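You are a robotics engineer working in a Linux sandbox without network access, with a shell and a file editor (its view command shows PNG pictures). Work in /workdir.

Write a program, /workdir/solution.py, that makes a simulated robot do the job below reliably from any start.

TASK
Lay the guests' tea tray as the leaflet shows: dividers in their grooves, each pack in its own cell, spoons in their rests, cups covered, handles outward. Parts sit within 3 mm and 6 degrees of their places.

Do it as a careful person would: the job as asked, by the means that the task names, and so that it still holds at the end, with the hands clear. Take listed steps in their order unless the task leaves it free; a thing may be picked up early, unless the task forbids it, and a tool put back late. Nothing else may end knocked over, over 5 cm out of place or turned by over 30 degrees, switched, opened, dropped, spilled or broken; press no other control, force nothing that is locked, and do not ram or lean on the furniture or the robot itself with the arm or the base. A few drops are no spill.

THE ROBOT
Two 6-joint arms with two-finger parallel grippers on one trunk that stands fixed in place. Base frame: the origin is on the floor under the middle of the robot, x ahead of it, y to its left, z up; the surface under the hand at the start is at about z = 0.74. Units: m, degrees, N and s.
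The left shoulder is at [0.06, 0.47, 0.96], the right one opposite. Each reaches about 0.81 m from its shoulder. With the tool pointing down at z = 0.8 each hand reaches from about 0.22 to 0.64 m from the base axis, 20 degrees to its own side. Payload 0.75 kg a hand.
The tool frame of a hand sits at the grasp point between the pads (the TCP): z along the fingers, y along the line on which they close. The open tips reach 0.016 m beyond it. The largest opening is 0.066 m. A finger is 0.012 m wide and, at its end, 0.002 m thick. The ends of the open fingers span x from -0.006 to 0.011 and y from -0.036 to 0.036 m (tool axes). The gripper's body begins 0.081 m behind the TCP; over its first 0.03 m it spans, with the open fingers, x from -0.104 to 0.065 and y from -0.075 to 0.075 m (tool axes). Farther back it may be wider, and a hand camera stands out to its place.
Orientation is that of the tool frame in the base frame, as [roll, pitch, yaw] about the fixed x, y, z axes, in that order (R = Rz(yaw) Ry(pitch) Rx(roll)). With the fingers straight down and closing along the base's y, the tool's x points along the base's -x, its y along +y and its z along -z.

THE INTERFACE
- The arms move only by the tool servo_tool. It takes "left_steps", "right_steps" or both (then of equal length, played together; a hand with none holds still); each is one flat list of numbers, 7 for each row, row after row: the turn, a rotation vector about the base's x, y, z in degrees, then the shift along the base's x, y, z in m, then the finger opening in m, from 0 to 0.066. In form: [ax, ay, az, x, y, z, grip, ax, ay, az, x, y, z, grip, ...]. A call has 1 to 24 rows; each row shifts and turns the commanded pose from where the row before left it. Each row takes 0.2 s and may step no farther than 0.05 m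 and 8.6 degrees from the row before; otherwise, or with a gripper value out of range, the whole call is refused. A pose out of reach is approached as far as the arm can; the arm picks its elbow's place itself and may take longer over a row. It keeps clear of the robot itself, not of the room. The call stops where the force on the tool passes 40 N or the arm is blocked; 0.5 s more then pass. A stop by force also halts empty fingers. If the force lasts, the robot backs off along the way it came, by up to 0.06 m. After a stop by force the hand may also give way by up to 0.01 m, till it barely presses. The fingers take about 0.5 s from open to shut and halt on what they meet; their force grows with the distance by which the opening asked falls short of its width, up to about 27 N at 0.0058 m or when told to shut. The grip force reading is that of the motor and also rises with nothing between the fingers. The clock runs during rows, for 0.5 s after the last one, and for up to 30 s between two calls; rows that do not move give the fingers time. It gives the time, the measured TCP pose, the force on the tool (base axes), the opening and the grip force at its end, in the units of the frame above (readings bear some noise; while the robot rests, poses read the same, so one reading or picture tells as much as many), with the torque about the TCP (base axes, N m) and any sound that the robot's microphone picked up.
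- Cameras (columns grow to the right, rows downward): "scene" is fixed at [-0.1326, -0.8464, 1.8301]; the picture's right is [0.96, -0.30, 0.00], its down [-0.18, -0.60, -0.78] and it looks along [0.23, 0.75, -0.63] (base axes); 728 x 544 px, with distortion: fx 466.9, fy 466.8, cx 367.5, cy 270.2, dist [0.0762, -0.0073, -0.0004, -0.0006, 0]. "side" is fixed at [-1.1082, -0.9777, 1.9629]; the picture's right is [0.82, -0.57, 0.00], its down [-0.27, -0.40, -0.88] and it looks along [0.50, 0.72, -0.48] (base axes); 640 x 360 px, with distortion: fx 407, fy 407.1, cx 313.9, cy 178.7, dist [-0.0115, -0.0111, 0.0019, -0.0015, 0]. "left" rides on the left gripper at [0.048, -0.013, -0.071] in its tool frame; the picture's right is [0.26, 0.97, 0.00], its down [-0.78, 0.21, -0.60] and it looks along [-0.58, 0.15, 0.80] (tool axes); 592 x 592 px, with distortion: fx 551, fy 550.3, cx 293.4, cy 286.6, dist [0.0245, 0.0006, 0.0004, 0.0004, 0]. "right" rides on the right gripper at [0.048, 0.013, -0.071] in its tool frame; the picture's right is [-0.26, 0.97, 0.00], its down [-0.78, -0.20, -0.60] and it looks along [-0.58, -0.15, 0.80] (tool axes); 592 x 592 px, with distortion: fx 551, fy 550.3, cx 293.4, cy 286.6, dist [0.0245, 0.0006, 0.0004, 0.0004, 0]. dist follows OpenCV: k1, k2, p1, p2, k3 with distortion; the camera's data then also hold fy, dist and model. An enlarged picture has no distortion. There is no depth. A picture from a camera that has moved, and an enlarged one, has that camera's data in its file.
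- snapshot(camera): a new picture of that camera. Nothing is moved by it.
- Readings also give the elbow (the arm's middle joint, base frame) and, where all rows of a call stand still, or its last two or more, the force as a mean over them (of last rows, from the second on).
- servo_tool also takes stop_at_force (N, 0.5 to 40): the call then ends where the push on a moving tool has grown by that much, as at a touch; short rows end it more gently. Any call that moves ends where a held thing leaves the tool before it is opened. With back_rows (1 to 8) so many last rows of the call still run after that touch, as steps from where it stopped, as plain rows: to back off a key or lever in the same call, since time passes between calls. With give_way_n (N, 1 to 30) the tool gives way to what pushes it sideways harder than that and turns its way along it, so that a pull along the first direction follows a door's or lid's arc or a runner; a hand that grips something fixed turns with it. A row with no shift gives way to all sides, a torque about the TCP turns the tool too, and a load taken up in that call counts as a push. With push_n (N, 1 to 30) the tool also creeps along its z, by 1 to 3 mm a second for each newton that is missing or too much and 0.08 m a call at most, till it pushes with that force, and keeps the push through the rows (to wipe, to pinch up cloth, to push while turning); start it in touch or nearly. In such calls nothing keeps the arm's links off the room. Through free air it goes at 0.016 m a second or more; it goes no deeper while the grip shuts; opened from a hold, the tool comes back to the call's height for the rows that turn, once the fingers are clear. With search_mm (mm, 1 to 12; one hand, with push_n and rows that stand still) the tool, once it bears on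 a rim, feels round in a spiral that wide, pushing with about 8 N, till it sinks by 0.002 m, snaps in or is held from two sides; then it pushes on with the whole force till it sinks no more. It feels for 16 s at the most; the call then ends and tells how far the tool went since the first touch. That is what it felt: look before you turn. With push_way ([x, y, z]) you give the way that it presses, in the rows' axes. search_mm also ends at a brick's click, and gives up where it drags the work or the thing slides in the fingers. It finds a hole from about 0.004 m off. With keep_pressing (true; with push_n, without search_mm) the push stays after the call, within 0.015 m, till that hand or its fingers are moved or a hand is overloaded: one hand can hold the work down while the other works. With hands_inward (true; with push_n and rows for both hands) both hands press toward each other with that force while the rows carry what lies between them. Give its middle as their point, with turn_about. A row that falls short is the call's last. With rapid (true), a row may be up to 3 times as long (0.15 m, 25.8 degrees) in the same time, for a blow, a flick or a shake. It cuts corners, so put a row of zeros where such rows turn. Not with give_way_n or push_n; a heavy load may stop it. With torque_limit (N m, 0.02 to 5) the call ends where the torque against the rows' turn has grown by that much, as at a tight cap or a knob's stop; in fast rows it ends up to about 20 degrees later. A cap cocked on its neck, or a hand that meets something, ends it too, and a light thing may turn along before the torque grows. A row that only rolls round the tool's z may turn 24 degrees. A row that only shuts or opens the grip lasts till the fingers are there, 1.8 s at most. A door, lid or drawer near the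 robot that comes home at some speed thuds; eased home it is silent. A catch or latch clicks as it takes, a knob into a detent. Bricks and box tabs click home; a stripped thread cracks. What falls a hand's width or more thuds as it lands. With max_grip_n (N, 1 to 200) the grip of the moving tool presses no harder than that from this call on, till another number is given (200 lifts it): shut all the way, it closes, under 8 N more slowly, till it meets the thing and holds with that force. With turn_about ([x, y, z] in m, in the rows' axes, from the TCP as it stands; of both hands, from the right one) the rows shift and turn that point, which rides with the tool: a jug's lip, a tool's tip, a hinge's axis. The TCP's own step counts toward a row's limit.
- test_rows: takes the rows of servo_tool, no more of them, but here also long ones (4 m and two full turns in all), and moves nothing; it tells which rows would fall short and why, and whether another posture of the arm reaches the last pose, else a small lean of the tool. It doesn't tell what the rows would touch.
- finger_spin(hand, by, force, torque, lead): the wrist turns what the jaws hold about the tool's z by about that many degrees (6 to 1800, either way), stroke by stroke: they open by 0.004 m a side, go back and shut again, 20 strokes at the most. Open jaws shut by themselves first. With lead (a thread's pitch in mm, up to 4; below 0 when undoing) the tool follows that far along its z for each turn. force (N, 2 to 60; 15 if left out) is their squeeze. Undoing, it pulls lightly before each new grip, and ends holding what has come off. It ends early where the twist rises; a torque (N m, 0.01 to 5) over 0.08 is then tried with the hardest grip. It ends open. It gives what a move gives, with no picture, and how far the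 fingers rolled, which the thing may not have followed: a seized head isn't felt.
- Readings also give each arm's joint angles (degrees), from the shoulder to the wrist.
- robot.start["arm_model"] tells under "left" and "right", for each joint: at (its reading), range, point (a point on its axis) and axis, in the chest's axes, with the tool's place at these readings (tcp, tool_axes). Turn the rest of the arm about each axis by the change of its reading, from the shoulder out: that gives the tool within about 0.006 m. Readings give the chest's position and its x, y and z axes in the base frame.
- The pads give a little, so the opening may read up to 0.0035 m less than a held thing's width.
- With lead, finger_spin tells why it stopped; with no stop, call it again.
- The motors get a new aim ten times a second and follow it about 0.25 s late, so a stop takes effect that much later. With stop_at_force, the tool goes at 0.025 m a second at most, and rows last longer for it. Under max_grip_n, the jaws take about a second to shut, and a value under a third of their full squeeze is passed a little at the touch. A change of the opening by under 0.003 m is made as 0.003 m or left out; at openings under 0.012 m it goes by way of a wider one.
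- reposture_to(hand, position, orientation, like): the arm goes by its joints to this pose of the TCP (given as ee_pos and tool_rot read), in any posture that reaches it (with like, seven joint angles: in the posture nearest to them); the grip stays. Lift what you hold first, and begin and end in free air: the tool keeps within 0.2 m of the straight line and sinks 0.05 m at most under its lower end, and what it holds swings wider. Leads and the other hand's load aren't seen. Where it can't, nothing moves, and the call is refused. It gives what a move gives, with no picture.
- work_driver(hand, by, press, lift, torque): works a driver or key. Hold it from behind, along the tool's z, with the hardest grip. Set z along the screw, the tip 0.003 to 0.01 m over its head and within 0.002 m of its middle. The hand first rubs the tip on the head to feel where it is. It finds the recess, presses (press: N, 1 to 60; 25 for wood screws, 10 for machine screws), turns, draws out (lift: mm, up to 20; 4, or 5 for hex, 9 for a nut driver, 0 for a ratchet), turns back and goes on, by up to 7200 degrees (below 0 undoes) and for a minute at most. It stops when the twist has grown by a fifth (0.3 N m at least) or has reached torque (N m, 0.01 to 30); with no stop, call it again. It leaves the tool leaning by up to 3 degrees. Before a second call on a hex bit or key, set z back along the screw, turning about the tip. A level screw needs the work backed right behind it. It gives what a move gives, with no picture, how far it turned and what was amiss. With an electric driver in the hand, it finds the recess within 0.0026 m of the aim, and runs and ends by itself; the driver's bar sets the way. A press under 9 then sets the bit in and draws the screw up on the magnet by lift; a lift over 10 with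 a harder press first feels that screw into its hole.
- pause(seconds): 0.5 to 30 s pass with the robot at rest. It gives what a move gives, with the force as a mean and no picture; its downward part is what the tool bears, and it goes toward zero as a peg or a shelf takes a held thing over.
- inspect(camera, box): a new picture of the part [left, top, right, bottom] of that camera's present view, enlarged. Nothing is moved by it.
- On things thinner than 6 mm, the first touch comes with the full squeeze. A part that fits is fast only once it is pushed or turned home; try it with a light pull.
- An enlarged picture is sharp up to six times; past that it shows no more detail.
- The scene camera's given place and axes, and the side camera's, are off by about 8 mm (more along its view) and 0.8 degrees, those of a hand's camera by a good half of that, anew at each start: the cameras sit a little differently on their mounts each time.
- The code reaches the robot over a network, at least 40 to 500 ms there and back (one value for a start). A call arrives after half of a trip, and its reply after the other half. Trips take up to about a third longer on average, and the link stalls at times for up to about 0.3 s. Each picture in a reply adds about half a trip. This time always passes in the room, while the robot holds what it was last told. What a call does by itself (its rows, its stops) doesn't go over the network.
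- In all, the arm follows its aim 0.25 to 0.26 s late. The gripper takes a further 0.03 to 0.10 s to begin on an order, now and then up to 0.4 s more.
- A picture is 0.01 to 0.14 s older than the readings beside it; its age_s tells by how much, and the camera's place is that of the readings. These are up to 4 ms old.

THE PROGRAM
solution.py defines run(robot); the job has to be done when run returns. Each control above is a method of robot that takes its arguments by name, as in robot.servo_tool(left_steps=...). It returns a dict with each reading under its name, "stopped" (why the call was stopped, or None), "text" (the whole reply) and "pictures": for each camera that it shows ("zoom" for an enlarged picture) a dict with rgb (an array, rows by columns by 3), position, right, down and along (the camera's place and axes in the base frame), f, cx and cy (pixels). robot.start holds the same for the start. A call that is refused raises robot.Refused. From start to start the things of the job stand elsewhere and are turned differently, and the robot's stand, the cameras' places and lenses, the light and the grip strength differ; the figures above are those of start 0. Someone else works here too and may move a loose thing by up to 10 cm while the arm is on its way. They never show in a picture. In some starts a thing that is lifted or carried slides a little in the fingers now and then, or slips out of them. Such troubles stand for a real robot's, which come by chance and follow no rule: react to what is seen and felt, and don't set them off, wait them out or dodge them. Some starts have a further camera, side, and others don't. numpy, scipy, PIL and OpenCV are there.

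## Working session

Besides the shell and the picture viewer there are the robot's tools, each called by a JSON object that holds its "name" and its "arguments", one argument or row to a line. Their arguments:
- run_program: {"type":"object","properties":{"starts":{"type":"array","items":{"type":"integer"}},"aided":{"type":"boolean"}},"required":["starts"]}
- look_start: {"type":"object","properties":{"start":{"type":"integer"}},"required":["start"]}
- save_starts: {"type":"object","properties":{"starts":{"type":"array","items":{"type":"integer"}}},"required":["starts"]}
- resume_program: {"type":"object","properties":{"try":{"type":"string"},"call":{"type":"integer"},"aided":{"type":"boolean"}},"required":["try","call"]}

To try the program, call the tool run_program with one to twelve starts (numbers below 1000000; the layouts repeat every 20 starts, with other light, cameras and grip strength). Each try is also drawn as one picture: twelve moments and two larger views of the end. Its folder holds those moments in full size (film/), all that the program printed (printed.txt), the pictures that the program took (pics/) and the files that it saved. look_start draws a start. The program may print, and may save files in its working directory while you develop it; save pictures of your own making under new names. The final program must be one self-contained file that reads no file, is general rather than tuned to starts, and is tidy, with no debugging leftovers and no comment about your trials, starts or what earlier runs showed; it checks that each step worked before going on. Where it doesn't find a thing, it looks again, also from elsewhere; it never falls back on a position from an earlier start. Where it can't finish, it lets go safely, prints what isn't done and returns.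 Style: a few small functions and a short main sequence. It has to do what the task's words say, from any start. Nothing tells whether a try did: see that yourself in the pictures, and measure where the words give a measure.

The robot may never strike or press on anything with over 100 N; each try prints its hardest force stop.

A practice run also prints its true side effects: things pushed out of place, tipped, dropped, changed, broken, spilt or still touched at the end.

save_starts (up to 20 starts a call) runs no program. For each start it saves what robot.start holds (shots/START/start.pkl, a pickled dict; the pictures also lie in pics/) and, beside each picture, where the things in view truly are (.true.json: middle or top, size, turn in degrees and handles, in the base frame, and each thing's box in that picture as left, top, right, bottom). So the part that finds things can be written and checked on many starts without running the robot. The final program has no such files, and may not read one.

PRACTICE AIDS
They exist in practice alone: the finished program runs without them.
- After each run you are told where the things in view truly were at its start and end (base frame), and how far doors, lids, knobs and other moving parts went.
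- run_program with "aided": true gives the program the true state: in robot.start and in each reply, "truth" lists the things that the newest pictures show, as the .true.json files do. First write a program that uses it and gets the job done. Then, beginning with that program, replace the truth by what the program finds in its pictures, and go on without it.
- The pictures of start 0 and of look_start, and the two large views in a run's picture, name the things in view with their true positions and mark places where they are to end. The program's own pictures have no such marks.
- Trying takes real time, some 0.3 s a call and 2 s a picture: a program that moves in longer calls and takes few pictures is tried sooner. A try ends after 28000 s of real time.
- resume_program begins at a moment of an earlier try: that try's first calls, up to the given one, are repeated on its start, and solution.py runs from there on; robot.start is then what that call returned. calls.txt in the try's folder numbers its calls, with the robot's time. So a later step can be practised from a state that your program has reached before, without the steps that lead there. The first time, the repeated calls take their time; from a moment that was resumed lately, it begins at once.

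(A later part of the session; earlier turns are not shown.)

```bash
cd /workdir && wc -c src/*.py && cat src/a_geom.py src/b_shape.py
```

```text
 3881 src/a_geom.py
 7315 src/b_shape.py
 8674 src/c_view.py
 9933 src/d_arm.py
 2934 src/e_look.py
 6163 src/f_calibrate.py
11580 src/g_find.py
15054 src/h_plan.py
11621 src/i_world.py
13917 src/j_job.py
91072 total
"""Lays the guests' tea tray as the leaflet shows.

The hand cameras find the tray and the parts by fitting their known shapes to the pictures.
The tray also serves as the target on which both arms are calibrated.
Lengths are metres (shapes are written in millimetres), angles degrees, poses 4 x 4 matrices.
"""
import collections
import contextlib
import copy
import functools
import itertools

import cv2
import numpy as np
from scipy.interpolate import interp1d
from scipy.ndimage import gaussian_filter, percentile_filter
from scipy.spatial import ConvexHull
from scipy.spatial.transform import Rotation

MM = 0.001
TABLE = 0.74
BOARD = TABLE + 0.008
OPEN = 0.066


# ---------------------------------------------------------------- poses

def turn(axis, angle):
    i, j = {"x": (1, 2), "y": (2, 0), "z": (0, 1)}[axis]
    a = np.radians(angle)
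    T = np.tile(np.eye(4), np.shape(a) + (1, 1))
    T[..., i, i] = T[..., j, j] = np.cos(a)
    T[..., j, i], T[..., i, j] = np.sin(a), -np.sin(a)
    return T


def shift(x=0.0, y=0.0, z=0.0):
    p = np.stack(np.broadcast_arrays(x, y, z), -1)
    T = np.tile(np.eye(4), p.shape[:-1] + (1, 1))
    T[..., :3, 3] = p
    return T


def pose(R, p):
    T = shift(*p)
    T[:3, :3] = R
    return T


def twist(x):
    """The pose with rotation vector x[:3] (radians) and shift x[3:]."""
    return pose(Rotation.from_rotvec(x[:3]).as_matrix(), x[3:])


def untwist(T):
    return np.r_[Rotation.from_matrix(T[:3, :3]).as_rotvec(), T[:3, 3]]


def inv(T):
    return np.linalg.inv(T)


def moved(T, points):
    return points @ np.swapaxes(T[..., :3, :3], -1, -2) + T[..., None, :3, 3]


def norm(v):
    return np.linalg.norm(v, axis=-1)


def unit(v):
    return v / (norm(v)[..., None] + 1e-12)


def heading(T):
    return np.degrees(np.arctan2(T[1, 0], T[0, 0]))


def tilt(T):
    return np.degrees(np.arccos(np.clip(T[..., 2, 2], -1, 1)))


def spread(degrees, millimetres):
    """Standard deviations of a twist."""
    return np.r_[np.radians(degrees) * np.ones(3), np.multiply(millimetres, MM) * np.ones(3)]


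# ---------------------------------------------------------------- kinematics

UPPER, FORE, HAND, BEND = 0.30594, 0.3, 0.1997, 11.31
SIGN = {"left": -1, "right": 1}
JOINT_LOW, JOINT_HIGH = (-100, -98, 24, -125, 12, -168), (150, 69, 152, 125, 121, 168)


def shoulder(side):
    return np.array([0.06, -SIGN[side] * 0.47, 0.96])


def links(side, q):
    """Poses of the elbow, the wrist and the tool at joint angles q."""
    s, q = SIGN[side], np.moveaxis(q, -1, 0)
    elbow = shift(*shoulder(side)) @ turn("z", s * q[0]) @ turn("y", q[1] + BEND) @ shift(z=UPPER)
    wrist = elbow @ turn("y", q[2] - BEND - 90) @ shift(FORE)
    hand = wrist @ turn("x", s * q[3]) @ turn("y", q[4]) @ turn("x", s * q[5])
    return elbow, wrist, hand @ turn("y", 90) @ shift(z=HAND)


def forward(side, q):
    return links(side, q)[2]


def inverse(side, T):
    """Joint angles for tool poses; beyond its reach the arm comes out stretched."""
    s, w = SIGN[side], T[..., :3, 3] - HAND * T[..., :3, 2] - shoulder(side)
    waist = np.degrees(np.arctan2(w[..., 1], w[..., 0]))
    bend = np.arccos(np.clip((norm(w) ** 2 - UPPER ** 2 - FORE ** 2) / (2 * UPPER * FORE), -1, 1))
    lift = np.arctan2(norm(w[..., :2]), w[..., 2]) - np.arctan2(FORE * np.sin(bend), UPPER + FORE * np.cos(bend))
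    M = turn("y", 90 - np.degrees(lift + bend)) @ turn("z", -waist) @ T @ turn("y", -90)
    return np.stack([s * waist, np.degrees(lift) - BEND, np.degrees(bend) + BEND,
                     s * np.degrees(np.arctan2(M[..., 1, 0], -M[..., 2, 0])),
                     np.degrees(np.arccos(np.clip(M[..., 0, 0], -1, 1))),
                     s * np.degrees(np.arctan2(M[..., 0, 1], M[..., 0, 2]))], -1)


def slack(q):
    """Degrees left to the nearest joint limit."""
    return np.minimum(q - JOINT_LOW, JOINT_HIGH - q).min(-1)


# ---------------------------------------------------------------- shapes

def edge(a, b, n1, n2, sharp=True, step=4.0):
    """Samples of an edge as rows of point, direction, the two faces' normals and sharpness."""
    a, b = np.array(a, float), np.array(b, float)
    count = max(1, int(norm(b - a) / step))
    along = (np.arange(count)[:, None] + 0.5) / count
    return np.c_[(a + along * (b - a)) * MM, np.tile(np.r_[unit(b - a), n1, n2, sharp], (count, 1))]


def convex(corners, sharp=True, step=4.0):
    hull, rows = ConvexHull(corners), []
    for face, k in itertools.product(range(len(hull.simplices)), range(3)):
        other = hull.neighbors[face, k]
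        m, n = hull.equations[[face, other], :3]
        if face < other and m @ n < 0.999:
            rows.append(edge(*hull.points[np.delete(hull.simplices[face], k)], m, n, sharp, step))
    return np.vstack(rows), hull.points * MM


def block(x0, x1, y0, y1, z0, z1, step=4.0):
    return convex(list(itertools.product((x0, x1), (y0, y1), (z0, z1))), step=step)


def lathe(*profile, at=np.eye(4), facets=40):
    """A round body from (radius, height) points that run from its foot over its outside."""
    line = np.array([(r, 0, z) for r, z in profile], float)
    normals = np.cross((0, 1, 0), unit(np.diff(line, axis=0)))
    rings = [np.r_[p * MM, 0, 1, 0, m, n, m @ n < 0.8] for p, m, n in zip(line[1:-1], normals, normals[1:])]
    half = turn("z", 180 / facets)[:3, :3]
    ribs = [edge(a, b, half @ n, n @ half, False) for a, b, n in zip(line, line[1:], normals) if abs(n[2]) < 0.99]
    rows = np.vstack(rings + ribs)
    turns = turn("z", np.arange(facets) * 360 / facets)
    rows = np.vstack([placed(at @ T, rows) for T in turns])
    return rows, moved(at @ turns[::2], line * MM).reshape(-1, 3)


def rod(a, b, radius):
    """A tube between two points (x, z) of the plane y = 0."""
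    d = np.subtract(b, a)
    at = shift(a[0] * MM, 0, a[1] * MM) @ turn("y", np.degrees(np.arctan2(*d)))
    rows, corners = lathe((0, 0), (radius, 0), (radius, norm(d)), (0, norm(d)), at=at, facets=12)
    return rows[rows[:, 12] == 0], corners


def ring(x, y, z, radius, upright=False):
    """A circular edge on a level face, or on an upright round one."""
    normal = (1, 0, 0) if upright else (0, 0, 1)
    row = np.r_[radius * MM, 0, 0, 0, 1, 0, normal, normal, 1][None]
    return np.vstack([placed(shift(x * MM, y * MM, z * MM) @ turn("z", a), row) for a in range(0, 360, 9)])


def placed(T, rows):
    vectors = rows[:, :12].reshape(-1, 4, 3) @ T[:3, :3].T
    vectors[:, 0] += T[:3, 3]
    vectors[:, 1] = unit(vectors[:, 1])
    return np.c_[vectors.reshape(-1, 12), rows[:, 12]]


class Shape:
    """A union of convex pieces: its edge samples, and the corners and planes of each piece."""

    def __init__(self, *pieces, marks=()):
        self.hulls = [corners[ConvexHull(corners).vertices] for _, corners in pieces]
        planes = [np.unique(ConvexHull(h).equations.round(6), axis=0) for h in self.hulls]
        self.planes, self.firsts = np.vstack(planes), np.cumsum([0] + [len(p) for p in planes[:-1]])
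        self.corners = np.vstack(self.hulls)
        self.radius = norm(self.corners).max()
        rows = np.vstack([rows for rows, _ in pieces])
        p, m, n = rows[:, :3], rows[:, 6:9] * MM / 5, rows[:, 9:12] * MM / 5
        filled = sum(self.depth(p + step) > 0 for step in (m + n, m - n, n - m))
        self.edges = np.vstack([rows[(filled % 2 == 0) | (abs((m * n).sum(1)) > 1e-9)], *marks])

    def depth(self, points):
        """How far points lie inside the shape (negative: outside)."""
        beyond = points @ self.planes[:, :3].T + self.planes[:, 3]
        return -np.maximum.reduceat(beyond, self.firsts, axis=1).min(1)

    def hides(self, points, eye, margin):
        """Which points the shape, grown by the margin, hides from the eye."""
        a = points @ self.planes[:, :3].T + self.planes[:, 3] - margin
        b = self.planes[:, :3] @ eye + self.planes[:, 3] - margin
        cross = a / (a - b + 1e-12)
        enters = np.maximum.reduceat(np.where(a > 0, np.where(b > 0, 2, cross), 0), self.firsts, axis=1)
        leaves = np.minimum.reduceat(np.where(b > 0, cross, 1), self.firsts, axis=1)
        return (enters < leaves).any(1)


def spoon_rests(xs, ys, z):
    pieces = []
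    for x, y in itertools.product(xs, ys):
        pieces.append(block(x - 10.3, x + 10.3, y - 3, y + 3, z, z + 12, 3))
        pieces += [block(x + 6.4 * s, x + 10.3 * s, y - 3, y + 3, z + 12, z + 18, 3) for s in (-1, 1)]
    return pieces


def tray_shape():
    pieces = [block(-170, 170, -120, 120, 0, 20, 7), *spoon_rests((-50, 50), (-29, -90), 20)]
    for s in (-1, 1):
        pieces += [block(-170, 170, 114 * s, 120 * s, 20, 26, 7), block(164 * s, 170 * s, -114, 114, 20, 26, 7),
                   block(-156, 4, 76 + 29 * s, 76 + 33 * s, 20, 50, 5), block(-76 + 74 * s, -76 + 80 * s, 47, 105, 20, 50, 5)]
        pieces += [block(a, b, 76 + 25 * s, 76 + 29 * s, 20, 50)
                   for a, b in ((-150, -116.5), (-111.5, -78.5), (-73.5, -40.5), (-35.5, -2))]
    return Shape(*pieces, marks=[ring(x, y, 20, r) for x, y, r in RECESSES])


def finger(s, gap):
    """The outline of a finger's blade, then the bulge behind it."""
    blade = [(x, y, 15) for x in (-0.3, 9.5) for y in (-0.2, 1.6)] + [(x, y, -35) for x in (-18.7, 19.2) for y in (5, 24.3)]
    bulge = [(x * k, y, z) for k in (-1, 1) for y in (5, 24.5) for x, z in ((18, -29), (29, -35), (33, -46), (21, -76))]
    rows, corners = convex([(x, s * (y + gap / 2), z) for x, y, z in blade], False, 1.0)
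    return (rows[rows[:, 2] > -0.026], corners), (rows[:0], np.array([(x, s * (y + gap / 2), z) for x, y, z in bulge]) * MM)


@functools.cache
def fingers(gap):
    return Shape(*finger(-1, gap), *finger(1, gap))


RECESSES = (110, 68, 27), (108, -40, 31), (-108, -40, 31), (0, -18, 17), (0, -78, 17)
HANDLE = [rod(a, b, 3.5) for a, b in itertools.pairwise(((29, 22), (43, 25), (49, 32), (49, 51), (43, 57), (29, 57)))]
BOWL = shift(0, 41 * MM) @ np.diag([1, 17.5 / 12, 1, 1])
TRAY = tray_shape()
RACK_BOARD = Shape(block(-120, 120, -150, 150, 0, 8, 7), block(-100, 100, -37, 37, 8, 24, 5))
SPOON_BOARD = Shape(block(-120, 120, -150, 150, 0, 8, 7), *spoon_rests((-90, -35), (-120, -59), 8))
DIVIDER = Shape(block(-1.85, 1.85, -28.25, 28.25, 0, 48, 3))
PACK = Shape(block(-16, 16, -24, 24, 0, 66, 3))
MILK = Shape(lathe((0, 0), (13.9, 0), (17, 26.4), (0, 26.4)), lathe((0, 26.4), (18.5, 26.4), (18.5, 27.3), (0, 27.3)))
BOTTLE = Shape(lathe((0, 0), (26.1, 0), (26.1, 100), (14, 126), (0, 126)), lathe((0, 128), (15, 128), (15, 142), (0, 142)),
               marks=[ring(0, 0, 40.5, 26.1, True), ring(0, 0, 85.5, 26.1, True)])
SPOON = Shape(block(-4.6, 4.6, -58, 24, 0, 3, 3), lathe((0, -1), (7, 0), (12, 3.5), (0, 3.5), at=BOWL))
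CUP_HANDLE = Shape(*HANDLE)
CUP = Shape(lathe((0, 0), (26.5, 0), (30, 3), (30, 66), (0, 66)), *HANDLE, marks=[ring(0, 0, 66, 26.5)])
COVER = Shape(lathe((0, 0), (25, 0), (25, 6), (0, 6)), lathe((0, 6), (31, 6), (31, 8.5), (8, 12.5), (0, 12.5)),
              lathe((0, 12.5), (8, 12.5), (8, 26), (7, 28.8), (0, 28.8)))
PALM = Shape(block(-22, 22, -75, 75, -100, -76), block(38, 66, -24, 24, -94, -69), block(-114, -35, -36, 36, -141, -98),
             block(-38, 38, -38, 38, -228, -100))
```

```bash
cd /workdir && cat src/c_view.py src/d_arm.py
```

```text
# ---------------------------------------------------------------- fitting shapes to pictures

COLOURS = {  # hue and saturation, each from and to
    "wood": (14, 50, 0.22, 1), "table": (75, 170, 0.08, 0.5), "white": (0, 360, 0, 0.3),
    "green": (110, 160, 0.55, 1), "red": (-15, 16, 0.65, 1), "purple": (250, 300, 0.35, 1),
    "yellow": (42, 58, 0.65, 1), "teal": (160, 192, 0.25, 1), "blue": (203, 245, 0.28, 1)}


class View:
    """A picture with the pose of its camera."""

    def __init__(self, picture):
        self.rgb = np.ascontiguousarray(picture["rgb"], np.uint8)
        axes = np.array([picture["right"], picture["down"], picture["along"]]).T
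        self.read = self.pose = pose(Rotation.from_matrix(axes).as_matrix(), picture["position"])
        self.focal = np.array([picture["f"], picture.get("fy", picture["f"])])
        self.centre = np.array([picture["cx"], picture["cy"]])
        self.lens = np.array(picture.get("dist", np.zeros(5)))
        self.blind, self.maps, self.inner_edges = np.zeros(self.rgb.shape[:2], np.uint8), {}, True

    def project(self, points):
        c = moved(inv(self.pose), points)
        xy = np.clip(c[..., :2] / np.maximum(c[..., 2:], 1e-4), -3, 3)
        r, (k1, k2, p1, p2, _) = (xy * xy).sum(-1, keepdims=True), self.lens
        return (xy * (1 + k1 * r + k2 * r * r + 2 * xy @ [[p2], [p1]]) + r * (p2, p1)) * self.focal + self.centre

    def mask(self, shape, T, margin):
        """Marks the pixels that a shape near the camera covers."""
        size = np.array(self.blind.shape[::-1])
        grid = np.stack(np.meshgrid(*[np.arange(1.5, n, 4) for n in size]), -1)
        xy = (grid.reshape(-1, 2) - self.centre) / self.focal
        xy /= 1 + self.lens[0] * (xy * xy).sum(1, keepdims=True)
        C = inv(T) @ self.pose
        hidden = shape.hides(moved(C, np.c_[xy, np.ones(len(xy))]), C[:3, 3], margin)
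        self.blind = cv2.dilate(cv2.resize(np.uint8(hidden.reshape(grid.shape[:2])), size), np.ones((5, 5)))

    def shows(self, pixels):
        size = np.array(self.blind.shape[::-1])
        at = np.clip(pixels, 0, size - 1).astype(int)
        return ((pixels > 4) & (pixels < size - 5)).all(-1) & (self.blind[at[..., 1], at[..., 0]] == 0)

    def coloured(self, colour):
        """Which pixels have a colour, at half the picture's size."""
        if colour not in self.maps:
            small = cv2.pyrDown(self.rgb).astype(np.float32) / self.arm.cast
            hue, saturation, value = cv2.split(cv2.cvtColor(small, cv2.COLOR_RGB2HSV))
            for name, (a, b, low, high) in COLOURS.items():
                self.maps[name] = ((hue - a) % 360 <= b - a) & (saturation >= low) & (saturation <= high) & (value > 14)
            self.maps["white"] &= ~self.maps["table"]
            self.maps["blue and white"] = self.maps["blue"] | self.maps["white"]
        return self.maps[colour]

    def mark_strange(self, fixtures, parts):
        """Maps the sharp edges that the known things do not account for."""
        smooth = cv2.GaussianBlur(self.rgb, (0, 0), 0.8).astype(np.float32)
        contrast = 2 * np.hypot(*norm(np.array(np.gradient(smooth, axis=(0, 1))))) / (smooth.mean(2) + 25)
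        strange = contrast ** 2 / (contrast ** 2 + 0.15 ** 2)
        for shape, T in fixtures:
            _, pixels, normals = self.outline(shape, T)
            along = 7 * normals[:, ::-1] * (1, -1)
            cv2.polylines(strange, np.int32(np.stack([pixels - along, pixels + along], 1)), False, 0, 6)
        for hull in (cv2.convexHull(np.int32(self.project(moved(T, hull)))) for shape, T in parts for hull in shape.hulls):
            cv2.polylines(cv2.fillConvexPoly(strange, hull, 0), [hull], True, 0, 6)
        self.maps["strange"] = cv2.dilate(strange, np.ones((3, 3)))[::2, ::2]

    def stencil(self, colour):
        """This view with nothing in it but the outlines of one colour."""
        view = copy.copy(self)
        view.rgb = cv2.cvtColor(cv2.pyrUp(cv2.medianBlur(60 * np.uint8(self.coloured(colour)), 3)), cv2.COLOR_GRAY2RGB)
        view.inner_edges = False
        return view

    def sample(self, image, points):
        """A half-size image's values where points appear, and whether they are in view."""
        pixels = self.project(points)
        seen = self.shows(pixels)
        at = (pixels * seen[..., None] / 2 + 0.5).astype(int)
        return image[at[..., 1], at[..., 0]] * seen, seen

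    def outline(self, shape, T, others=()):
        """The visible edge samples of a shape: points in its frame, pixels and pixel normals."""
        eye, e = (inv(T) @ self.pose)[:3, 3], shape.edges
        a, b = (((eye - e[:, :3]) * e[:, k:k + 3]).sum(1) > 0 for k in (6, 9))
        e = e[np.where((e[:, 12] > 0) & self.inner_edges, a | b, a != b)]
        e = e[self.shows(self.project(moved(T, e[:, :3])))]
        e = e[~shape.hides(e[:, :3], eye, -0.4 * MM)]
        for other, at, margin in others:
            back = inv(at)
            e = e[~other.hides(moved(back @ T, e[:, :3]), (back @ self.pose)[:3, 3], margin)]
        pixels = self.project(moved(T, e[:, :3]))
        along = unit(self.project(moved(T, e[:, :3] + 1e-4 * e[:, 3:6])) - pixels)
        return e[:, :3], pixels, along[:, ::-1] * (-1, 1)

    def nearest_edges(self, pixels, normals, reach):
        """Offset along each normal to the likeliest edge, and that edge's clarity (0 to 1)."""
        half = int(3 * reach + 3)
        steps, side = np.arange(-half, half + 1), normals[:, None, ::-1] * (1, -1)
        lines = pixels[:, None] + steps[:, None] * normals[:, None]
        strips = [cv2.remap(self.rgb, (lines + k * side).astype(np.float32), None, cv2.INTER_LINEAR,
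                            borderMode=cv2.BORDER_REPLICATE).astype(np.float32) for k in (-2.6, -1.3, 0, 1.3, 2.6)]
        mean = sum(strips) / 5
        across = norm(mean[:, 2:] - mean[:, :-2])
        lengthwise = norm(strips[0] + strips[1] - strips[3] - strips[4])[:, 2:-2] / 2
        before, here, after = across[:, :-2], across[:, 1:-1], across[:, 2:]
        contrast = np.maximum(here - 0.5 * lengthwise, 0) / (mean[:, 2:-2].mean(2) + 25)
        clarity = ((here >= after) & (here > before)) * contrast ** 2 / (contrast ** 2 + 0.15 ** 2)
        at = np.arange(len(pixels)), (clarity * np.exp(-0.3 * (steps[2:-2] / reach) ** 2)).argmax(1)
        fine = 0.5 * (before - after)[at] / ((before + after - 2 * here)[at] - 1e-6)
        return steps[2:-2][at[1]] + np.clip(fine, -0.5, 0.5), clarity[at]

    def sensitivity(self, T, points, normals):
        """How a twist of the pose T moves its points along their pixel normals."""
        C = inv(self.pose) @ T
        c, n = moved(C, points), normals * self.focal
        g = np.c_[n / c[:, 2:], -(n * c[:, :2]).sum(1) / c[:, 2] ** 2] @ C[:3, :3]
        return np.c_[np.cross(points, g), g]


def fit(shape, start, views, reaches, freedom, others=()):
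    """Fits a pose to the pictures' edges, coarse to fine. Gives pose, share of edges met, information."""
    T, prior = start, np.diag(freedom ** -2.0)
    for reach in reaches:
        rows = []
        for view in views:
            points, pixels, normals = view.outline(shape, T, others)
            if len(points):
                rows.append(np.c_[view.sensitivity(T, points, normals), np.array(view.nearest_edges(pixels, normals, reach)).T])
        if not rows:
            return start, 0.0, prior
        rows = np.vstack(rows)
        J, offset, clarity, x = rows[:, :6], rows[:, 6], rows[:, 7], np.zeros(6)
        for _ in range(4):
            weight = clarity / (1 + ((offset - J @ x) / (0.8 * reach)) ** 2) ** 2 / reach ** 2
            information = J.T @ (J * weight[:, None]) + prior
            x = np.linalg.solve(information, J.T @ (weight * offset) - prior @ untwist(inv(start) @ T))
        T = T @ twist(x)
    return T, (clarity * np.exp(-0.5 * ((offset - J @ x) / reach) ** 2)).sum() / (len(rows) + 15), information


def fit_about(shape, start, views, reaches, freedom, others=()):
    """Like fit, but a poor result is tried again from starts all round, as far off as the freedom allows."""
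    best = fit(shape, start, views, reaches, freedom, others)
    for angle in range(0, 360, 60):
        if 0 < best[1] < 0.55:
            aside = turn("z", angle)[:3, 0] * 1.5 * freedom[3:].max()
            best = max(best, fit(shape, shift(*aside) @ start, views, reaches, freedom, others), key=lambda f: f[1])
    return best


def votes(views, colour, points):
    """For each point, the share of the views in which it shows the colour."""
    hits, seen = np.sum([view.sample(view.coloured(colour), points) for view in views], 0)
    return hits / (seen + 0.5)


# ---------------------------------------------------------------- the arms

PLAY = np.array([0.13, 0.8, 0.42, 0.2, 0.2, 0.2])
ERROR_SPREAD = np.r_[2, 2, 2, 2, 2, 4, spread((0.4, 0.4, 0.01), 2), spread(0.3, 0.7)]


def sag(q):
    """How far the motors' aims have to lie from the joint angles q to bear the arm's weight."""
    reach = UPPER * np.sin(np.radians(q[..., 1] + BEND)) + FORE * np.sin(np.radians(q[..., 1] + q[..., 2]))
    return np.multiply.outer(reach, (0, -1.9, 0, 0, 0, 0)) + (0, -0.3, -0.35, 0, 0, 0)


class Trouble(Exception):
    """A step did not work out. What stands round the given poses has to be looked at anew."""

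    def __init__(self, text, *poses):
        super().__init__(text)
        self.poses = poses


class Arm:
    """One arm. Its methods take and give true poses; the calibration links them to the motors' readings."""

    def __init__(self, robot, side):
        self.robot, self.side, self.errors = robot, side, np.zeros(18)
        self.take(robot.start)
        self.aim, self.adrift, self.wrist, self.gap = self.read, True, self.angles[3:], OPEN
        self.bias, self.partner = np.zeros(6), None
        self.lens = View(robot.start["pictures"][side])
        self.mount = self.given_mount = inv(self.read) @ self.lens.read
        self.lens.mask(fingers(66), self.read, 2 * MM)

    def take(self, reply):
        """Keeps a reply's readings; the joint angles and the tool's pose refine each other."""
        read = pose(Rotation.from_euler("xyz", reply[self.side + "_tool_rot"], degrees=True).as_matrix(), reply[self.side + "_ee_pos"])
        q, weight = np.delete(reply[self.side + "_joint angles"], 2), 1 / spread(1, 1)
        back = inv(forward(self.side, q))
        J = np.array([untwist(back @ T) for T in forward(self.side, q + 0.01 * np.eye(6))]) * 100 * weight
        self.angles = q + np.linalg.solve(J @ J.T + np.eye(6), J @ (untwist(back @ read) * weight))
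        self.read, self.width = forward(self.side, self.angles), reply[self.side + "_width"]
        self.force = np.array(reply[self.side + "_ft_force"])

    def base(self, errors):
        return shift(*shoulder(self.side)) @ twist(errors[6:12]) @ shift(*-shoulder(self.side))

    def true(self, read, errors=None):
        e = self.errors if errors is None else errors
        return self.base(e) @ forward(self.side, inverse(self.side, read) + e[:6]) @ twist(e[12:])

    def solve(self, T):
        """Motor angles for true tool poses."""
        return inverse(self.side, inv(self.base(self.errors)) @ T @ inv(twist(self.errors[12:]))) - self.errors[:6]

    @property
    def tool(self):
        return self.true(self.read)

    def look(self, closely_at=None):
        """A view by the hand's camera, enlarged if points are given."""
        if closely_at is None:
            view = View(self.robot.snapshot(camera=self.side)["pictures"][self.side])
        else:
            pixels = self.lens.project(moved(inv(self.tool), closely_at))
            half = np.clip(np.ptp(pixels, axis=0).max() / 2, 50, 200)
            middle = np.clip((pixels.min(0) + pixels.max(0)) / 2, half, len(self.lens.rgb) - half)
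            box = np.int32([middle - half, middle + half]).ravel().tolist()
            view = View(self.robot.inspect(camera=self.side, box=box)["pictures"]["zoom"])
        view.arm, view.tool_read = self, view.read @ inv(self.given_mount)
        view.pose = self.camera(view)
        view.mask(fingers(round(self.width / MM)), view.pose @ inv(self.mount), 1 * MM)
        keep("view", self.side, view.pose, self.width, self.tool)  #D
        return view

    def camera(self, view, errors=None):
        return self.true(view.tool_read, errors) @ self.mount

    def jump(self, T):
        """Goes by the joints to an absolute pose, which also fixes the pose that later rows start from."""
        q = self.solve(T) + sag(self.solve(T))
        T = forward(self.side, q)
        rot, position = Rotation.from_matrix(T[:3, :3]).as_euler("xyz", degrees=True).round(1), T[:3, 3].round(4)
        with contextlib.suppress(self.robot.Refused):
            self.take(self.robot.reposture_to(hand=self.side, position=position.tolist(), orientation=rot.tolist(), like=np.insert(q, 2, 0).tolist()))
            self.aim = pose(Rotation.from_euler("xyz", rot, degrees=True).as_matrix(), position)
            self.adrift, self.wrist, self.bias = False, q[3:], np.zeros(6)

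    def row(self, T):
        """The row that takes the commanded pose toward T, rounded so that the wrist keeps its place; and whether it arrives."""
        spin = np.degrees(untwist(T @ inv(self.aim))[:3])
        share = min(1, 8.45 / (norm(spin) + 1e-9), 0.0495 / (norm((T - self.aim)[:3, 3]) + 1e-9))
        spin = (share * spin).round(1)
        R = Rotation.from_rotvec(spin, degrees=True).as_matrix() @ self.aim[:3, :3]
        step = (share * (T - self.aim)[:3, 3] + (share == 1) * HAND * (R[:, 2] - T[:3, 2])).round(4)
        self.aim = pose(R, self.aim[:3, 3] + step)
        return [float(v) for v in (*spin, *step, self.gap)], share == 1

    def send(self, poses, **options):
        """Plays commanded poses, one a row."""
        while poses:
            rows = []
            while poses and len(rows) < 24 * 7:
                row, arrives = self.row(poses[0])
                rows, poses = rows + row, poses[int(arrives):]
            reply = self.robot.servo_tool(**{self.side + "_steps": rows}, **options)
            self.take(reply)
            self.partner.take(reply)
            if reply["stopped"]:
                self.aim, self.adrift, self.partner.adrift = self.read, True, True
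                raise Trouble(reply["stopped"], self.tool)
            if "out of reach" in reply["text"]:
                note("SHORT", [line for line in reply["text"].splitlines() if "out of reach" in line])  #D
                self.aim, self.adrift = forward(self.side, self.angles + sag(self.angles)), True

    def follow(self, legs, pace=1.0, touching=False):
        """Goes along legs of motor angles, taking up each joint's play. In free air it also learns from its lag."""
        poses, way = [], [self.angles]
        for waypoints in legs:
            way = np.vstack([way[-1], waypoints])
            steps = np.diff(way, axis=0)
            leads = self.lead(way[1:], np.sign(steps) * (abs(steps) > 0.05), touching)
            aims = np.minimum(way + np.vstack([leads[0], leads]), np.add(JOINT_HIGH, (5, 0.9, 5, 5, 4, 5)))
            poses, self.wrist = poses + eased(self.side, aims, pace), aims[-1, 3:]
        self.send(poses)
        if not touching:
            self.learn((0.3, 0.8, 0.6, 0.2, 0.2, 0.2) * (abs(steps[-1]) > PLAY) * np.clip(way[-1] - self.angles, -1.5, 1.5))

    def lead(self, q, directions, touching):
        """How far the aims have to run ahead of the joints. Seeking touch, the shoulder must not fall short."""
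        bias = np.maximum(self.bias, np.where(np.arange(6) == 1, 0.1, -np.inf)) if touching else self.bias
        return sag(q) + bias + PLAY * directions

    def learn(self, change):
        self.bias = np.clip(self.bias + change, -0.7, 0.5)

    def move(self, T, pace=0.5, touching=False):
        self.follow([self.solve(T)], pace, touching)

    def steps_to(self, point, target):
        """The turns of waist, shoulder and elbow that take a point of the tool to a target, and the way each makes up."""
        here, *near = moved(self.true(forward(self.side, self.angles + 0.01 * np.eye(4, 6, -1))), point[None])[:, 0]
        J = 100 * (np.array(near) - here)
        steps = np.linalg.solve(J.T, target - here)
        return steps, steps * [norm(J[0]), norm(J[1]), norm(np.cross(J[2], unit(J[1])))]

    def nudge(self, steps, touching=False):
        """Turns waist, shoulder and elbow a little. The wrist, which moves in jerks, keeps its aim."""
        steps = np.clip(steps, -1.5, 1.5)
        goal = self.angles[:3] + steps
        lead = self.lead(self.angles, np.r_[np.where(steps != 0, np.sign(steps), (0, 0.6, 0)), 0, 0, 0], touching)[:3]
        self.send([forward(self.side, np.r_[goal + lead, self.wrist])])
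        if not touching:
            self.learn(np.r_[0.35 * (steps != 0) * np.clip(goal - self.angles[:3], -0.4, 0.4), 0, 0, 0])

    def trim(self, point, target, tolerance, height=0.0, tries=10):
        """Lines a point of the tool up with a target, so that the shoulder alone would lower it there from a height."""
        for _ in range(tries):
            steps, ways = self.steps_to(point, target)
            steps[1], ways[1] = steps[1] * (1 - height / ways[1]), (ways[1] - height) * tolerance / (1.4 * MM)
            if (abs(ways) < tolerance).all():
                break
            self.nudge(steps * (abs(ways) > 0.7 * tolerance))
        note("   trim", _, ways * 1e3, self.bias[:3])  #D

    def dip(self, point, target, depth, more=0.0):
        """Lowers a point of the tool with the shoulder alone, to a depth beyond a target and some degrees more."""
        steps, ways = self.steps_to(point, target)
        self.nudge(np.array([0, steps[1] * (1 + depth / ways[1]) + more, 0]), touching=True)

    def set_gap(self, gap, **options):
        self.gap = gap
        self.send([self.aim], **options)


def eased(side, way, pace):
    """Row poses along a line of joint angles, slow at both ends."""
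    way = interp1d(np.linspace(0, 1, len(way)), way, axis=0)
    T = forward(side, way(np.linspace(0, 1, 70)))
    spin = Rotation.from_matrix(T[1:, :3, :3] @ T[:-1, :3, :3].swapaxes(1, 2)).magnitude()
    length = np.r_[0, np.maximum(norm(np.diff(T[:, :3, 3], axis=0)) / 0.048, np.degrees(spin) / 8.2).cumsum()] / pace
    count = int(length[-1]) + 2 - (length[-1] < 0.4)
    speeds = np.minimum(1, np.minimum(np.arange(count) + 0.5, count - np.arange(count) - 0.5))
    return list(forward(side, way(np.interp(np.r_[0, speeds.cumsum()] / speeds.sum() * length[-1], length, np.linspace(0, 1, 70)))))
```

```bash
cd /workdir && cat src/e_look.py src/f_calibrate.py src/g_find.py
```

```text
# ---------------------------------------------------------------- choosing where to look from

def grid(xs, ys, step, z=0.0):
    x, y = np.meshgrid(np.arange(*xs, step), np.arange(*ys, step), indexing="ij")
    return np.stack([x, y, np.full_like(x, z)], -1)


@functools.cache
def outlooks(side):
    """Tool poses high above everything on the table, in all manner of directions."""
    u = np.random.default_rng(0).uniform((-40, 0.2, 0.94, -45, -25, -180), (80, 0.58, 1.16, 30, 25, 180), (3200, 6)).T
    T = (shift(*shoulder(side)[:2]) @ turn("z", SIGN[side] * u[0]) @ shift(u[1], 0, u[2])
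         @ turn("x", u[4]) @ turn("y", 180 - u[3]) @ turn("z", u[5]))
    hand, q = moved(T, PALM.corners), inverse(side, T)
    safe = (hand[..., 2].min(1) > 0.94) & (hand[..., 0].max(1) < 0.66) & (T[:, 0, 3] > 0.2)
    return T[safe & (slack(q) > 8) & (abs(q[:, 3]) < 60) & (q[:, 4] > 30)]


def best_outlook(arm, points, earlier, near):
    """The tool pose that adds most to what the earlier views show of the points."""
    T = outlooks(arm.side)
    cameras, lens = T @ arm.mount, arm.lens
    rays = cameras[:, None, :3, 3] - points
    worth = lens.shows(lens.project(moved(lens.pose @ inv(cameras), points))) * unit(rays)[..., 2] * np.minimum(1, near / norm(rays))
    for view in earlier:
        apart = norm(unit(rays) - unit(view.pose[:3, 3] - points))
        worth = worth * np.where(view.shows(view.project(points)), np.clip(apart, 0.15, 0.55), 1)
    effort = abs(arm.solve(T) - arm.angles).max(1)
    return T[(worth.sum(1) / (1 + effort / 400)).argmax()]


def spine(side, q):
    """Points along the forearm and the hand."""
    elbow, wrist, tool = (T[..., :3, 3] for T in links(side, q))
    return np.concatenate([np.linspace(elbow, wrist, 5, axis=-2), np.linspace(wrist, tool, 4, axis=-2)], -2)


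def best_vantage(arm, things, others, earlier):
    """The tool pose, well clear of the other arm, that best shows some things round a spot from a new side."""
    spot, view = things[0][1][:3, 3], copy.copy(arm.lens)
    T = outlooks(arm.side)
    T = T[view.shows(view.project(moved(inv(T), spot + 0.05 * np.r_[np.eye(3), -np.eye(3)]))).all(1)]
    ways = spine(arm.side, np.linspace(arm.angles, arm.solve(T), 7)[1:])
    gaps = norm(ways[..., None, :] - spine(arm.partner.side, arm.partner.angles)).min((0, 2, 3))
    T, worth = T[gaps > min(0.24, gaps.max() - MM)][:250], []
    for view.pose in T @ arm.mount:
        ray = view.pose[:3, 3] - spot
        samples = [(norm(moved(at, view.outline(shape, at, others + things[:k] + things[k + 1:])[0]) - spot) < 0.08).sum()
                   for k, (shape, at, _) in enumerate(things)]
        novelty = np.prod([min(norm(unit(ray) - unit(other.pose[:3, 3] - spot)), 0.9) ** 2 for other in earlier])
        worth.append(np.sqrt(np.prod(samples) / max(norm(ray), 0.4)) * novelty)
    return T[np.argmax(worth / (1 + abs(arm.solve(T) - arm.angles).max(1) / 400))]



# ---------------------------------------------------------------- calibration

AREA = (0.2, 0.76), (-0.56, 0.72)
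STAGES = ((12, 8, 5, 3, 2), spread(2, 10)), ((6, 4, 2, 1), spread(1, 4)), ((2, 1, 1), spread(0.5, 2))


def calibrate_camera(arm, views):
    """Finds the camera's seat from the fingers' outline, and its colour cast from the table."""
    still = copy.copy(views[0])
    still.rgb = np.minimum(np.sort([view.rgb for view in views], 0)[-2], 110)
    still.pose, still.blind = arm.given_mount, 0 * still.blind
    shadow = copy.copy(still)
    _, bright = cv2.threshold(cv2.GaussianBlur(still.rgb.max(2), (0, 0), 1), 0, 90, cv2.THRESH_OTSU)
    shadow.rgb = cv2.cvtColor(cv2.GaussianBlur(bright, (0, 0), 1), cv2.COLOR_GRAY2RGB)
    fits = [fit(fingers(66), shift(*start), [shadow], (12, 8, 5, 3, 2, 1), spread(0.4, 5))
            for start in itertools.product((-7 * MM, 0, 7 * MM), repeat=3)]
    T, score, _ = fit(fingers(66), max(fits, key=lambda f: f[1])[0], [still], (2, 1, 1), spread(0.1, 2))
    note("mount", max(f[1] for f in fits), score, dp(np.eye(4), T))  #D
    arm.mount = inv(T) @ arm.given_mount
    arm.lens.pose = arm.mount
    arm.lens.mask(fingers(66), np.eye(4), 1 * MM)
    tints = []
    for view in views:
        view.pose, view.blind = arm.camera(view), arm.lens.blind
        pixels = view.project(grid((0.3, 0.7), (-0.5, 0.6), 0.01, TABLE))
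        u, v = pixels[view.shows(pixels)].astype(int).T
        tints.append(cv2.blur(view.rgb, (5, 5))[v, u] + 1.0)
    tints = np.vstack(tints)
    tints = tints[tints[:, 1] > 30] / tints[tints[:, 1] > 30, 1:2]
    arm.cast = np.float32(np.median(tints[tints[:, 0] < np.percentile(tints[:, 0], 35)], 0) / (0.83, 1, 0.84))


def align_views(arms, views):
    """Rough joint offsets: those with which all views show the wood in the same places."""
    points = grid(*AREA, 0.012, TABLE + 0.014)

    def disagreement(x, woods):
        values = []
        for view, wood in zip(views, woods):
            view.arm.errors = np.pad(x.reshape(-1, 6)[arms.index(view.arm)], (0, 12))
            view.pose = view.arm.camera(view)
            values.append(cv2.remap(wood, np.float32(view.project(points) / 2), None, cv2.INTER_LINEAR))
        wood, seen = np.moveaxis(values, -1, 0)
        mean = wood.sum(0) / (seen.sum(0) + 1e-3)
        return np.r_[(wood - mean * seen).ravel(), x / np.tile(ERROR_SPREAD[:6], 2)]

    x = np.zeros(12)
    for blur in (12, 5):
        woods = []
        for view in views:
            seen = np.pad(view.blind[16:-16:2, 16:-16:2] == 0, 8)
            woods.append(cv2.GaussianBlur(np.float32(np.dstack([view.coloured("wood") & seen, seen])), (0, 0), blur))
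        for _ in range(5):
            r = disagreement(x, woods)
            J = np.array([disagreement(x + 0.2 * e, woods) - r for e in np.eye(12)]).T / 0.2
            x = x - np.linalg.solve(J.T @ J, J.T @ r)
    disagreement(x, woods)


def find_slab(views, shape, ys, yaws, taken=()):
    """The pose on the table at which a wooden slab best covers the wood, and the table lies round it."""
    step, points = 0.005, grid(*AREA, 0.005, TABLE + 0.014)
    evidence = np.float32(votes(views, "wood", points) - votes(views, "table", points))
    for other, T in taken:
        evidence[other.depth(moved(inv(T), points - (0, 0, 0.01)).reshape(-1, 3)).reshape(evidence.shape) > 0] = -0.3
    best = []
    for yaw in yaws:
        local = moved(turn("z", -yaw), grid((-0.25, 0.251), (-0.25, 0.251), step))[..., :2]
        outside = (abs(local) - shape.corners[:, :2].max(0)).max(-1)
        template = np.float32(np.clip(-outside / step, -1, 1) * np.where(abs(outside) < 0.02, 1, 0.3 * (outside < 0)))
        match = cv2.filter2D(evidence, -1, template, borderType=cv2.BORDER_CONSTANT)
        match[(points[..., 1] < ys[0]) | (points[..., 1] > ys[1])] = -np.inf
        best.append((match.max(), yaw, *points.reshape(-1, 3)[match.argmax(), :2]))
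    _, yaw, x, y = max(best)
    return shift(x, y, TABLE) @ turn("z", yaw)


def find_fixtures(views):
    """Rough poses of the tray, the board with the rack and the board with the spoons."""
    T = find_slab(views, TRAY, (-0.15, 0.27), range(0, 180, 3))
    found = [(TRAY, max(T, T @ turn("z", 180), key=lambda T: sum(fit(TRAY, T, [view], *STAGES[0])[1] for view in views)))]
    for shape, ys in ((RACK_BOARD, (0.2, 0.7)), (SPOON_BOARD, (-0.55, -0.05))):
        found.append((shape, find_slab(views, shape, ys, range(-135, -45, 3), found)))
    return found


def bundle(arms, views, fixtures, reaches, freedom):
    """Fits the fixtures in each view, then the arms' errors and the fixtures' poses to all these fits. Gives the misfit too."""
    sightings = []
    for view, (k, (shape, T)) in itertools.product(views, enumerate(fixtures)):
        seen, score, information = fit_about(shape, T, [view], reaches, freedom)
        if score > 0.25:
            doubt = inv(information - np.diag(0.99 * freedom ** -2.0)) * 4 + np.diag(spread(0.1, 0.4) ** 2)
            sightings.append((views.index(view), k, inv(seen) @ view.pose, np.linalg.cholesky(inv(doubt)).T))

    def state(x):
        for arm, errors in zip(arms, x[:36].reshape(2, 18)):
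            arm.errors = errors * ERROR_SPREAD
        for view in views:
            view.pose = view.arm.camera(view)
        return [(shape, shift(dx / 100, dy / 100) @ T @ turn("z", yaw)) for (shape, T), (dx, dy, yaw) in zip(fixtures, x[36:].reshape(-1, 3))]

    def misfit(x):
        poses = state(x)
        return np.array([root @ untwist(back @ inv(views[i].pose) @ poses[k][1]) for i, k, back, root in sightings])

    x = np.r_[np.ravel([arm.errors / ERROR_SPREAD for arm in arms]), np.zeros(3 * len(fixtures))]
    prior = np.diag(np.where(np.arange(len(x)) < 36, 1, 0.01))
    r = misfit(x)
    J = np.stack([misfit(x + 0.01 * e) - r for e in np.eye(len(x))], -1) / 0.01
    for scale in (100, 30, 10, 5, 3, 3, 3):
        weighted = J / (1 + (norm(r) / scale) ** 2)[:, None, None]
        x = x - np.linalg.solve(np.einsum("nij,nik->jk", weighted, J) + prior, np.einsum("nij,ni->j", weighted, r) + prior @ x)
        r = misfit(x)
    return state(x), np.median(norm(r))


# ---------------------------------------------------------------- finding the parts

class Kind:
    """What parts of one kind share.

    rests: the ways it can lie. twins: its symmetry. squeeze: the grip's force. rim: how far it goes into its place.
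    holds: grips as width, frames whose y is the closing line, the point pinched (millimetres) and a cost.
    """

    def __init__(self, shape, rests, twins, squeeze, rim, holds):
        self.shape, self.twins, self.squeeze, self.rim, self.holds = shape, np.array(twins), squeeze, rim * MM, holds
        low, high = shape.corners.min(0), shape.corners.max(0)
        self.middle, self.thin = np.array([0, 0, high[2] / 2]), min(high - low) < 6 * MM
        self.rests = np.array(rests) @ shift(*-self.middle)
        self.rests[:, 2, 3] -= moved(self.rests, shape.corners)[..., 2].min(1)
        cloud = np.random.default_rng(0).uniform(low, high, (1500, 3))
        self.inside = cloud[shape.depth(cloud) > 0][:120]


UPRIGHT, HALF_TURNS, ANY_TURN = np.eye(4), turn("z", [0, 180]), turn("z", range(0, 360, 15))
ALONG, ACROSS = turn("z", [0]), turn("z", [90])
DIVIDERS = Kind(DIVIDER, turn("y", [90]), [*HALF_TURNS, *HALF_TURNS @ shift(z=48 * MM) @ turn("y", 180)], 27, 30,
                [(56.5, ALONG, (0, 0, 41), 0), (56.5, ALONG, (0, 0, 44), 0.5), (3.7, ACROSS, (0, 0, 41), 3),
                 (48, turn("x", [90]), (0, 21, 24), 3)])
PACKS = Kind(PACK, [UPRIGHT, turn("y", 90), turn("x", 90)], HALF_TURNS, 20, 48,
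             [(48, ALONG, (0, 0, 50), 0), (48, ALONG, (0, 0, 58), 0.3), (48, ALONG, (0, 0, 33), 0.5),
              (32, ACROSS, (0, 0, 52), 1), (32, ACROSS, (0, 0, 60), 1.3)])
BOTTLES = Kind(BOTTLE, turn("y", [0, 90]), ANY_TURN, 27, 10, [(52.2, ALONG, (0, 0, 85), 0), (30, ALONG, (0, 0, 135), 2)])
MILKS = Kind(MILK, turn("y", [0, 80, 180]), ANY_TURN, 14, 10, [(34.5, ALONG, (0, 0, 19), 0), (34.5, ALONG, (0, 0, 23), 0.4)])
SPOONS = Kind(SPOON, turn("y", [0, 180, 90, 270]), [UPRIGHT], 27, 6,
              [*[(9, ACROSS @ HALF_TURNS, (0, y, 3), cost) for y, cost in ((0, 0), (-10, 0.2), (-22, 0.8))],
               (3, turn("x", [90, 270]), (0, 0, 1.5), 3)])
CUPS = Kind(CUP, turn("x", [0, 90, 180]) @ turn("z", [0, -33, 0]), [UPRIGHT], 27, 10, [(60, ANY_TURN, (0, 0, 52), 0)])
COVERS = Kind(COVER, turn("y", [0, 140]), ANY_TURN, 27, 6, [(16, ALONG, (0, 0, 22), 0), (16, ALONG, (0, 0, 25), 0.5), (62, ALONG, (0, 0, 7), 8)])

Step = collections.namedtuple("Step", "names kind colours side places")


def places(*rows):
    return [shift(x * MM, y * MM, z * MM) @ turn("z", yaw) for x, y, z, yaw in rows]


STEPS = [  # the leaflet's steps; places in the tray's frame
    Step(["divider"] * 3, DIVIDERS, ["wood"] * 3, "left", places(*[(x, 76, 20, 0) for x in (-114, -76, -38)])),
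    Step(["green tea", "breakfast tea", "coffee", "sugar"], PACKS, ["green", "red", "purple", "yellow"], "left",
         places(*[(x, 76, 20, 0) for x in (-133, -95, -57, -19)])),
    Step(["bottle"], BOTTLES, ["blue and white"], "right", places((110, 68, 10, 0))),
    Step(["milk"] * 2, MILKS, ["blue and white"] * 2, "left", places((0, -18, 10, 0), (0, -78, 10, 0))),
    Step(["spoon"] * 2, SPOONS, ["white"] * 2, "right", places((-50, -45.5, 32, 0), (50, -45.5, 32, 0))),
    Step(["cup"] * 2, CUPS, ["white"] * 2, "right", places((-108, -40, 10, 180), (108, -40, 10, 0))),
    Step(["cover"] * 2, COVERS, ["teal"] * 2, "right", places((-108, -40, 70, 0), (108, -40, 70, 0)))]


def likely_spots(kind, colour, views, points, others):
    """Where a patch of the colour and of about the part's size stands out, the clearest first."""
    spots, size = [], np.sqrt(kind.inside[:, :2].var(0).mean()) / 0.005
    for rest in kind.rests[:2]:
        height, capped = moved(rest, kind.inside)[:, 2].max(), colour == "blue and white" and rest[2, 2] == 1
        share = np.float32(votes(views, "blue" if capped else colour, points + (0, 0, height * (1 if capped else 0.6))))
        contrast = cv2.GaussianBlur(share, (0, 0), 0.7 * size) - cv2.GaussianBlur(share, (0, 0), 2 * size)
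        peaks = (contrast == cv2.dilate(contrast, np.ones((7, 7)))) & (contrast > 0.04)
        spots += zip(contrast[peaks] * (1 + capped), points[peaks])
    kept = []
    for _, spot in sorted(spots, key=lambda s: -s[0]):
        taken = any(shape.depth(moved(inv(T), spot + np.outer((0.01, 0.025), (0, 0, 1)))).max() > -4 * MM for shape, T, _ in others)
        if not taken and all(norm(spot - other) > 0.012 for other in kept):
            kept.append(spot)
    return kept


def apart(kind, A, B):
    """How far the shape moves from one pose to another, its symmetry aside."""
    return norm(moved(A @ kind.twins, kind.inside[:30]) - moved(B, kind.inside[:30])).mean(-1).min()


def distinct(kind, poses):
    kept = []
    for T in poses:
        if all(apart(kind, T, other) > 3 * MM for other in kept):
            kept.append(T)
    return kept


def best_views(views, point, count):
    """Near views of a point, from directions well apart."""
    views, chosen = [v for v in views if v.shows(v.project(point + 0.015 * np.r_[np.eye(3), -np.eye(3)])).all()], []
    while views and len(chosen) < count:
        rays = np.array([view.pose[:3, 3] - point for view in chosen + views])
        gaps = norm(unit(rays[len(chosen):, None]) - unit(rays[:len(chosen)])).min(1, initial=1)
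        chosen.append(views.pop(np.argmax((0.15 + gaps) / norm(rays[len(chosen):]))))
    return chosen


def turned_to_handle(T, views, others):
    def likeness(T):
        edges = fit(CUP_HANDLE, T, views, (1.5,), spread((0.1, 0.1, 3), 0.1), [*others, (CUP, T, -2 * MM)])[1]
        return edges + 0.5 * votes(views, "white", moved(T, CUP_HANDLE.corners[::6])).mean()
    return max(T @ turn("z", range(0, 360, 8)), key=likeness)


def turned_to_label(T, views, others):
    """A pack bears its lettering on the upper half of its narrow faces."""
    def lettering(T):
        total = 0.0
        for view, s in itertools.product(views, (-1, 1)):
            face = T @ shift(y=s * 24 * MM) @ turn("x", 90)
            points, eye = moved(face, grid((-0.012, 0.0121), (0.037, 0.0591), 0.001)), view.pose[:3, 3]
            hidden = any(shape.hides(moved(inv(at), points[::6, ::6].reshape(-1, 3)), moved(inv(at), eye[None])[0], 0).any() for shape, at, _ in others)
            if unit(eye - face[:3, 3]) @ T[:3, 1] * s > 0.15 and view.shows(view.project(points)).all() and not hidden:
                patch = cv2.remap(view.rgb, np.float32(view.project(points)), None, cv2.INTER_LINEAR).mean(2)
                total += (patch - cv2.blur(patch, (7, 1))).std() / (patch.mean() + 10)
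        return total
    return max(T, T @ shift(z=66 * MM) @ turn("x", 180), key=lettering)


def scored(kind, colour, views, T, others):
    """A pose's score from its edges and its colour, and the pose itself with its handle or label turned right."""
    if kind is CUPS:
        T = turned_to_handle(T, views, others)
    if kind is PACKS:
        T = turned_to_label(T, views, others)
    T, edges, _ = fit(kind.shape, T, views, (2, 1, 1), spread(4, 3), others)
    return edges * np.sqrt(votes(views, colour, moved(T, kind.inside)).mean()), T


def identify(kind, colour, all_views, spot, others):
    """The score and the pose of a part that rests on level ground near a spot."""
    views = best_views(all_views, spot + kind.middle / 2, 5)
    if len(views) < 2:
        return 0.0, None
    stencils = [view.stencil(colour) for view in views]
    poses = distinct(kind, (shift(*spot) @ turn("z", range(0, 360, 30))[:, None] @ kind.rests).reshape(-1, 4, 4))
    plain = fit(kind.shape, poses[0], views, (8, 6, 4), spread(4, 6), others)[0]
    for pictures, reaches, count in ((stencils, (10, 7, 4), 10), (stencils, (4, 2), 6), (views, (4, 2, 1, 1), 1)):
        fits = sorted((fit(kind.shape, T, pictures, reaches, spread(6, 6), others) for T in poses), key=lambda f: -f[1])
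        poses = distinct(kind, [f[0] for f in fits])[:count] + [plain]
    return scored(kind, colour, best_views(all_views, spot + kind.middle / 2, 9), poses[0], others)


def strange_edges(views, points):
    """For each point, how well pairs of views agree that an edge lies there which nothing known accounts for."""
    values, seen = np.swapaxes([view.sample(view.maps["strange"], points) for view in views], 0, 1)
    return (values.sum(0) ** 2 - (values ** 2).sum(0)) / (seen.sum(0) * (seen.sum(0) - 1) + 3)


def likely_poses(kind, colour, views, terrain, area):
    """Poses of any height and tilt in which a part's sharp edges meet strange ones: random throws, then climbing.

    The bottle has few sharp edges, so its blue cap stands in for them.
    """
    step, rng = 2.5 * MM, np.random.default_rng(0)
    layers = [grid(*area, step, TABLE + z) for z in np.arange(-2 * step, 0.1 + kind.middle[2], step)]
    free = np.pad(np.dstack([terrain.lack(p[..., None, :], 0) < 4 * MM for p in layers])[1:-1, 1:-1, 1:-1], 1)
    if kind is BOTTLES:
        rims, edges = BOTTLE.hulls[1], np.float32(free * np.dstack([votes(views, "blue", p) for p in layers]))
    else:
        rims, edges = kind.shape.edges[kind.shape.edges[:, 12] > 0, :3], np.float32(free * np.dstack([strange_edges(views, p) for p in layers]))
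        edges = np.maximum(edges - gaussian_filter(edges, 4), 0)
    tint = np.float32(free * np.dstack([votes(views, colour, p) for p in layers]))
    probes = np.float32((np.r_[np.resize(rng.permutation(rims), (48, 3)), kind.inside[:16]] - kind.middle) / step)

    def scores(x, field):
        at = probes @ np.float32(Rotation.from_quat(x[:, :4]).as_matrix()).swapaxes(1, 2) + np.float32(x[:, None, 4:] + 0.5)
        at = np.ravel_multi_index(np.int32(at).T, field.shape, mode="clip")
        return field.take(at[:48]).mean(0) * np.sqrt(tint.take(at[48:]).mean(0) + 0.1)

    soft, odds, throws = gaussian_filter(edges, 1.2), np.float64(edges ** 2 * (gaussian_filter(tint, 2) + 0.05)).ravel() + 1e-12, []
    for _ in range(20):
        R, anchors = Rotation.random(20000, rng), rng.choice(edges.size, 20000, p=odds / odds.sum())
        x = np.c_[R.as_quat(), np.transpose(np.unravel_index(anchors, edges.shape)) - R.apply(rng.choice(probes[:48], len(R)))]
        throws.append(x[scores(x, soft).argsort()[-400:]])
    x = np.vstack(throws)
    x = x[np.argsort(-scores(x, soft))]
    x = x[np.sort(np.unique(np.c_[x[:, 4:6] // 8, np.arange(len(x)) % 12], axis=0, return_index=True)[1])[:900]]
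    for field, stride in ((soft, 1.5), (soft, 0.7), (gaussian_filter(edges, 0.6), 0.4)):
        best = scores(x, field)
        for _ in range(50):
            y = x + stride * rng.uniform(size=(len(x), 1)) * rng.normal(size=x.shape) * np.repeat((0.04, 1), (4, 3))
            new = scores(y, field)
            x, best = np.where((new > best)[:, None], y, x), np.maximum(new, best)
    poses = []
    while len(x) and len(poses) < 16:
        top = x[best.argmax()]
        poses.append(pose(Rotation.from_quat(top[:4]).as_matrix(), layers[0][0, 0] + step * top[4:]) @ shift(*-kind.middle))
        x, best = (values[norm(x[:, 4:] - top[4:]) > 5] for values in (x, best))
    return poses


def best_of_look_alikes(kind, views, T, others):
    """The best fit from all the turns of a pose that show much the same outline."""
    turns = [*turn("y", range(0, 360, 30)), *turn("z", 180) @ turn("y", range(0, 360, 30)), turn("x", 90), turn("z", 90)]
    poses = distinct(kind, T @ shift(*kind.middle) @ turns @ shift(*-kind.middle))
    return max((fit(kind.shape, T, views, (8, 5, 3, 2, 1, 1), spread(8, 4), others) for T in poses), key=lambda f: f[1])[0]
```

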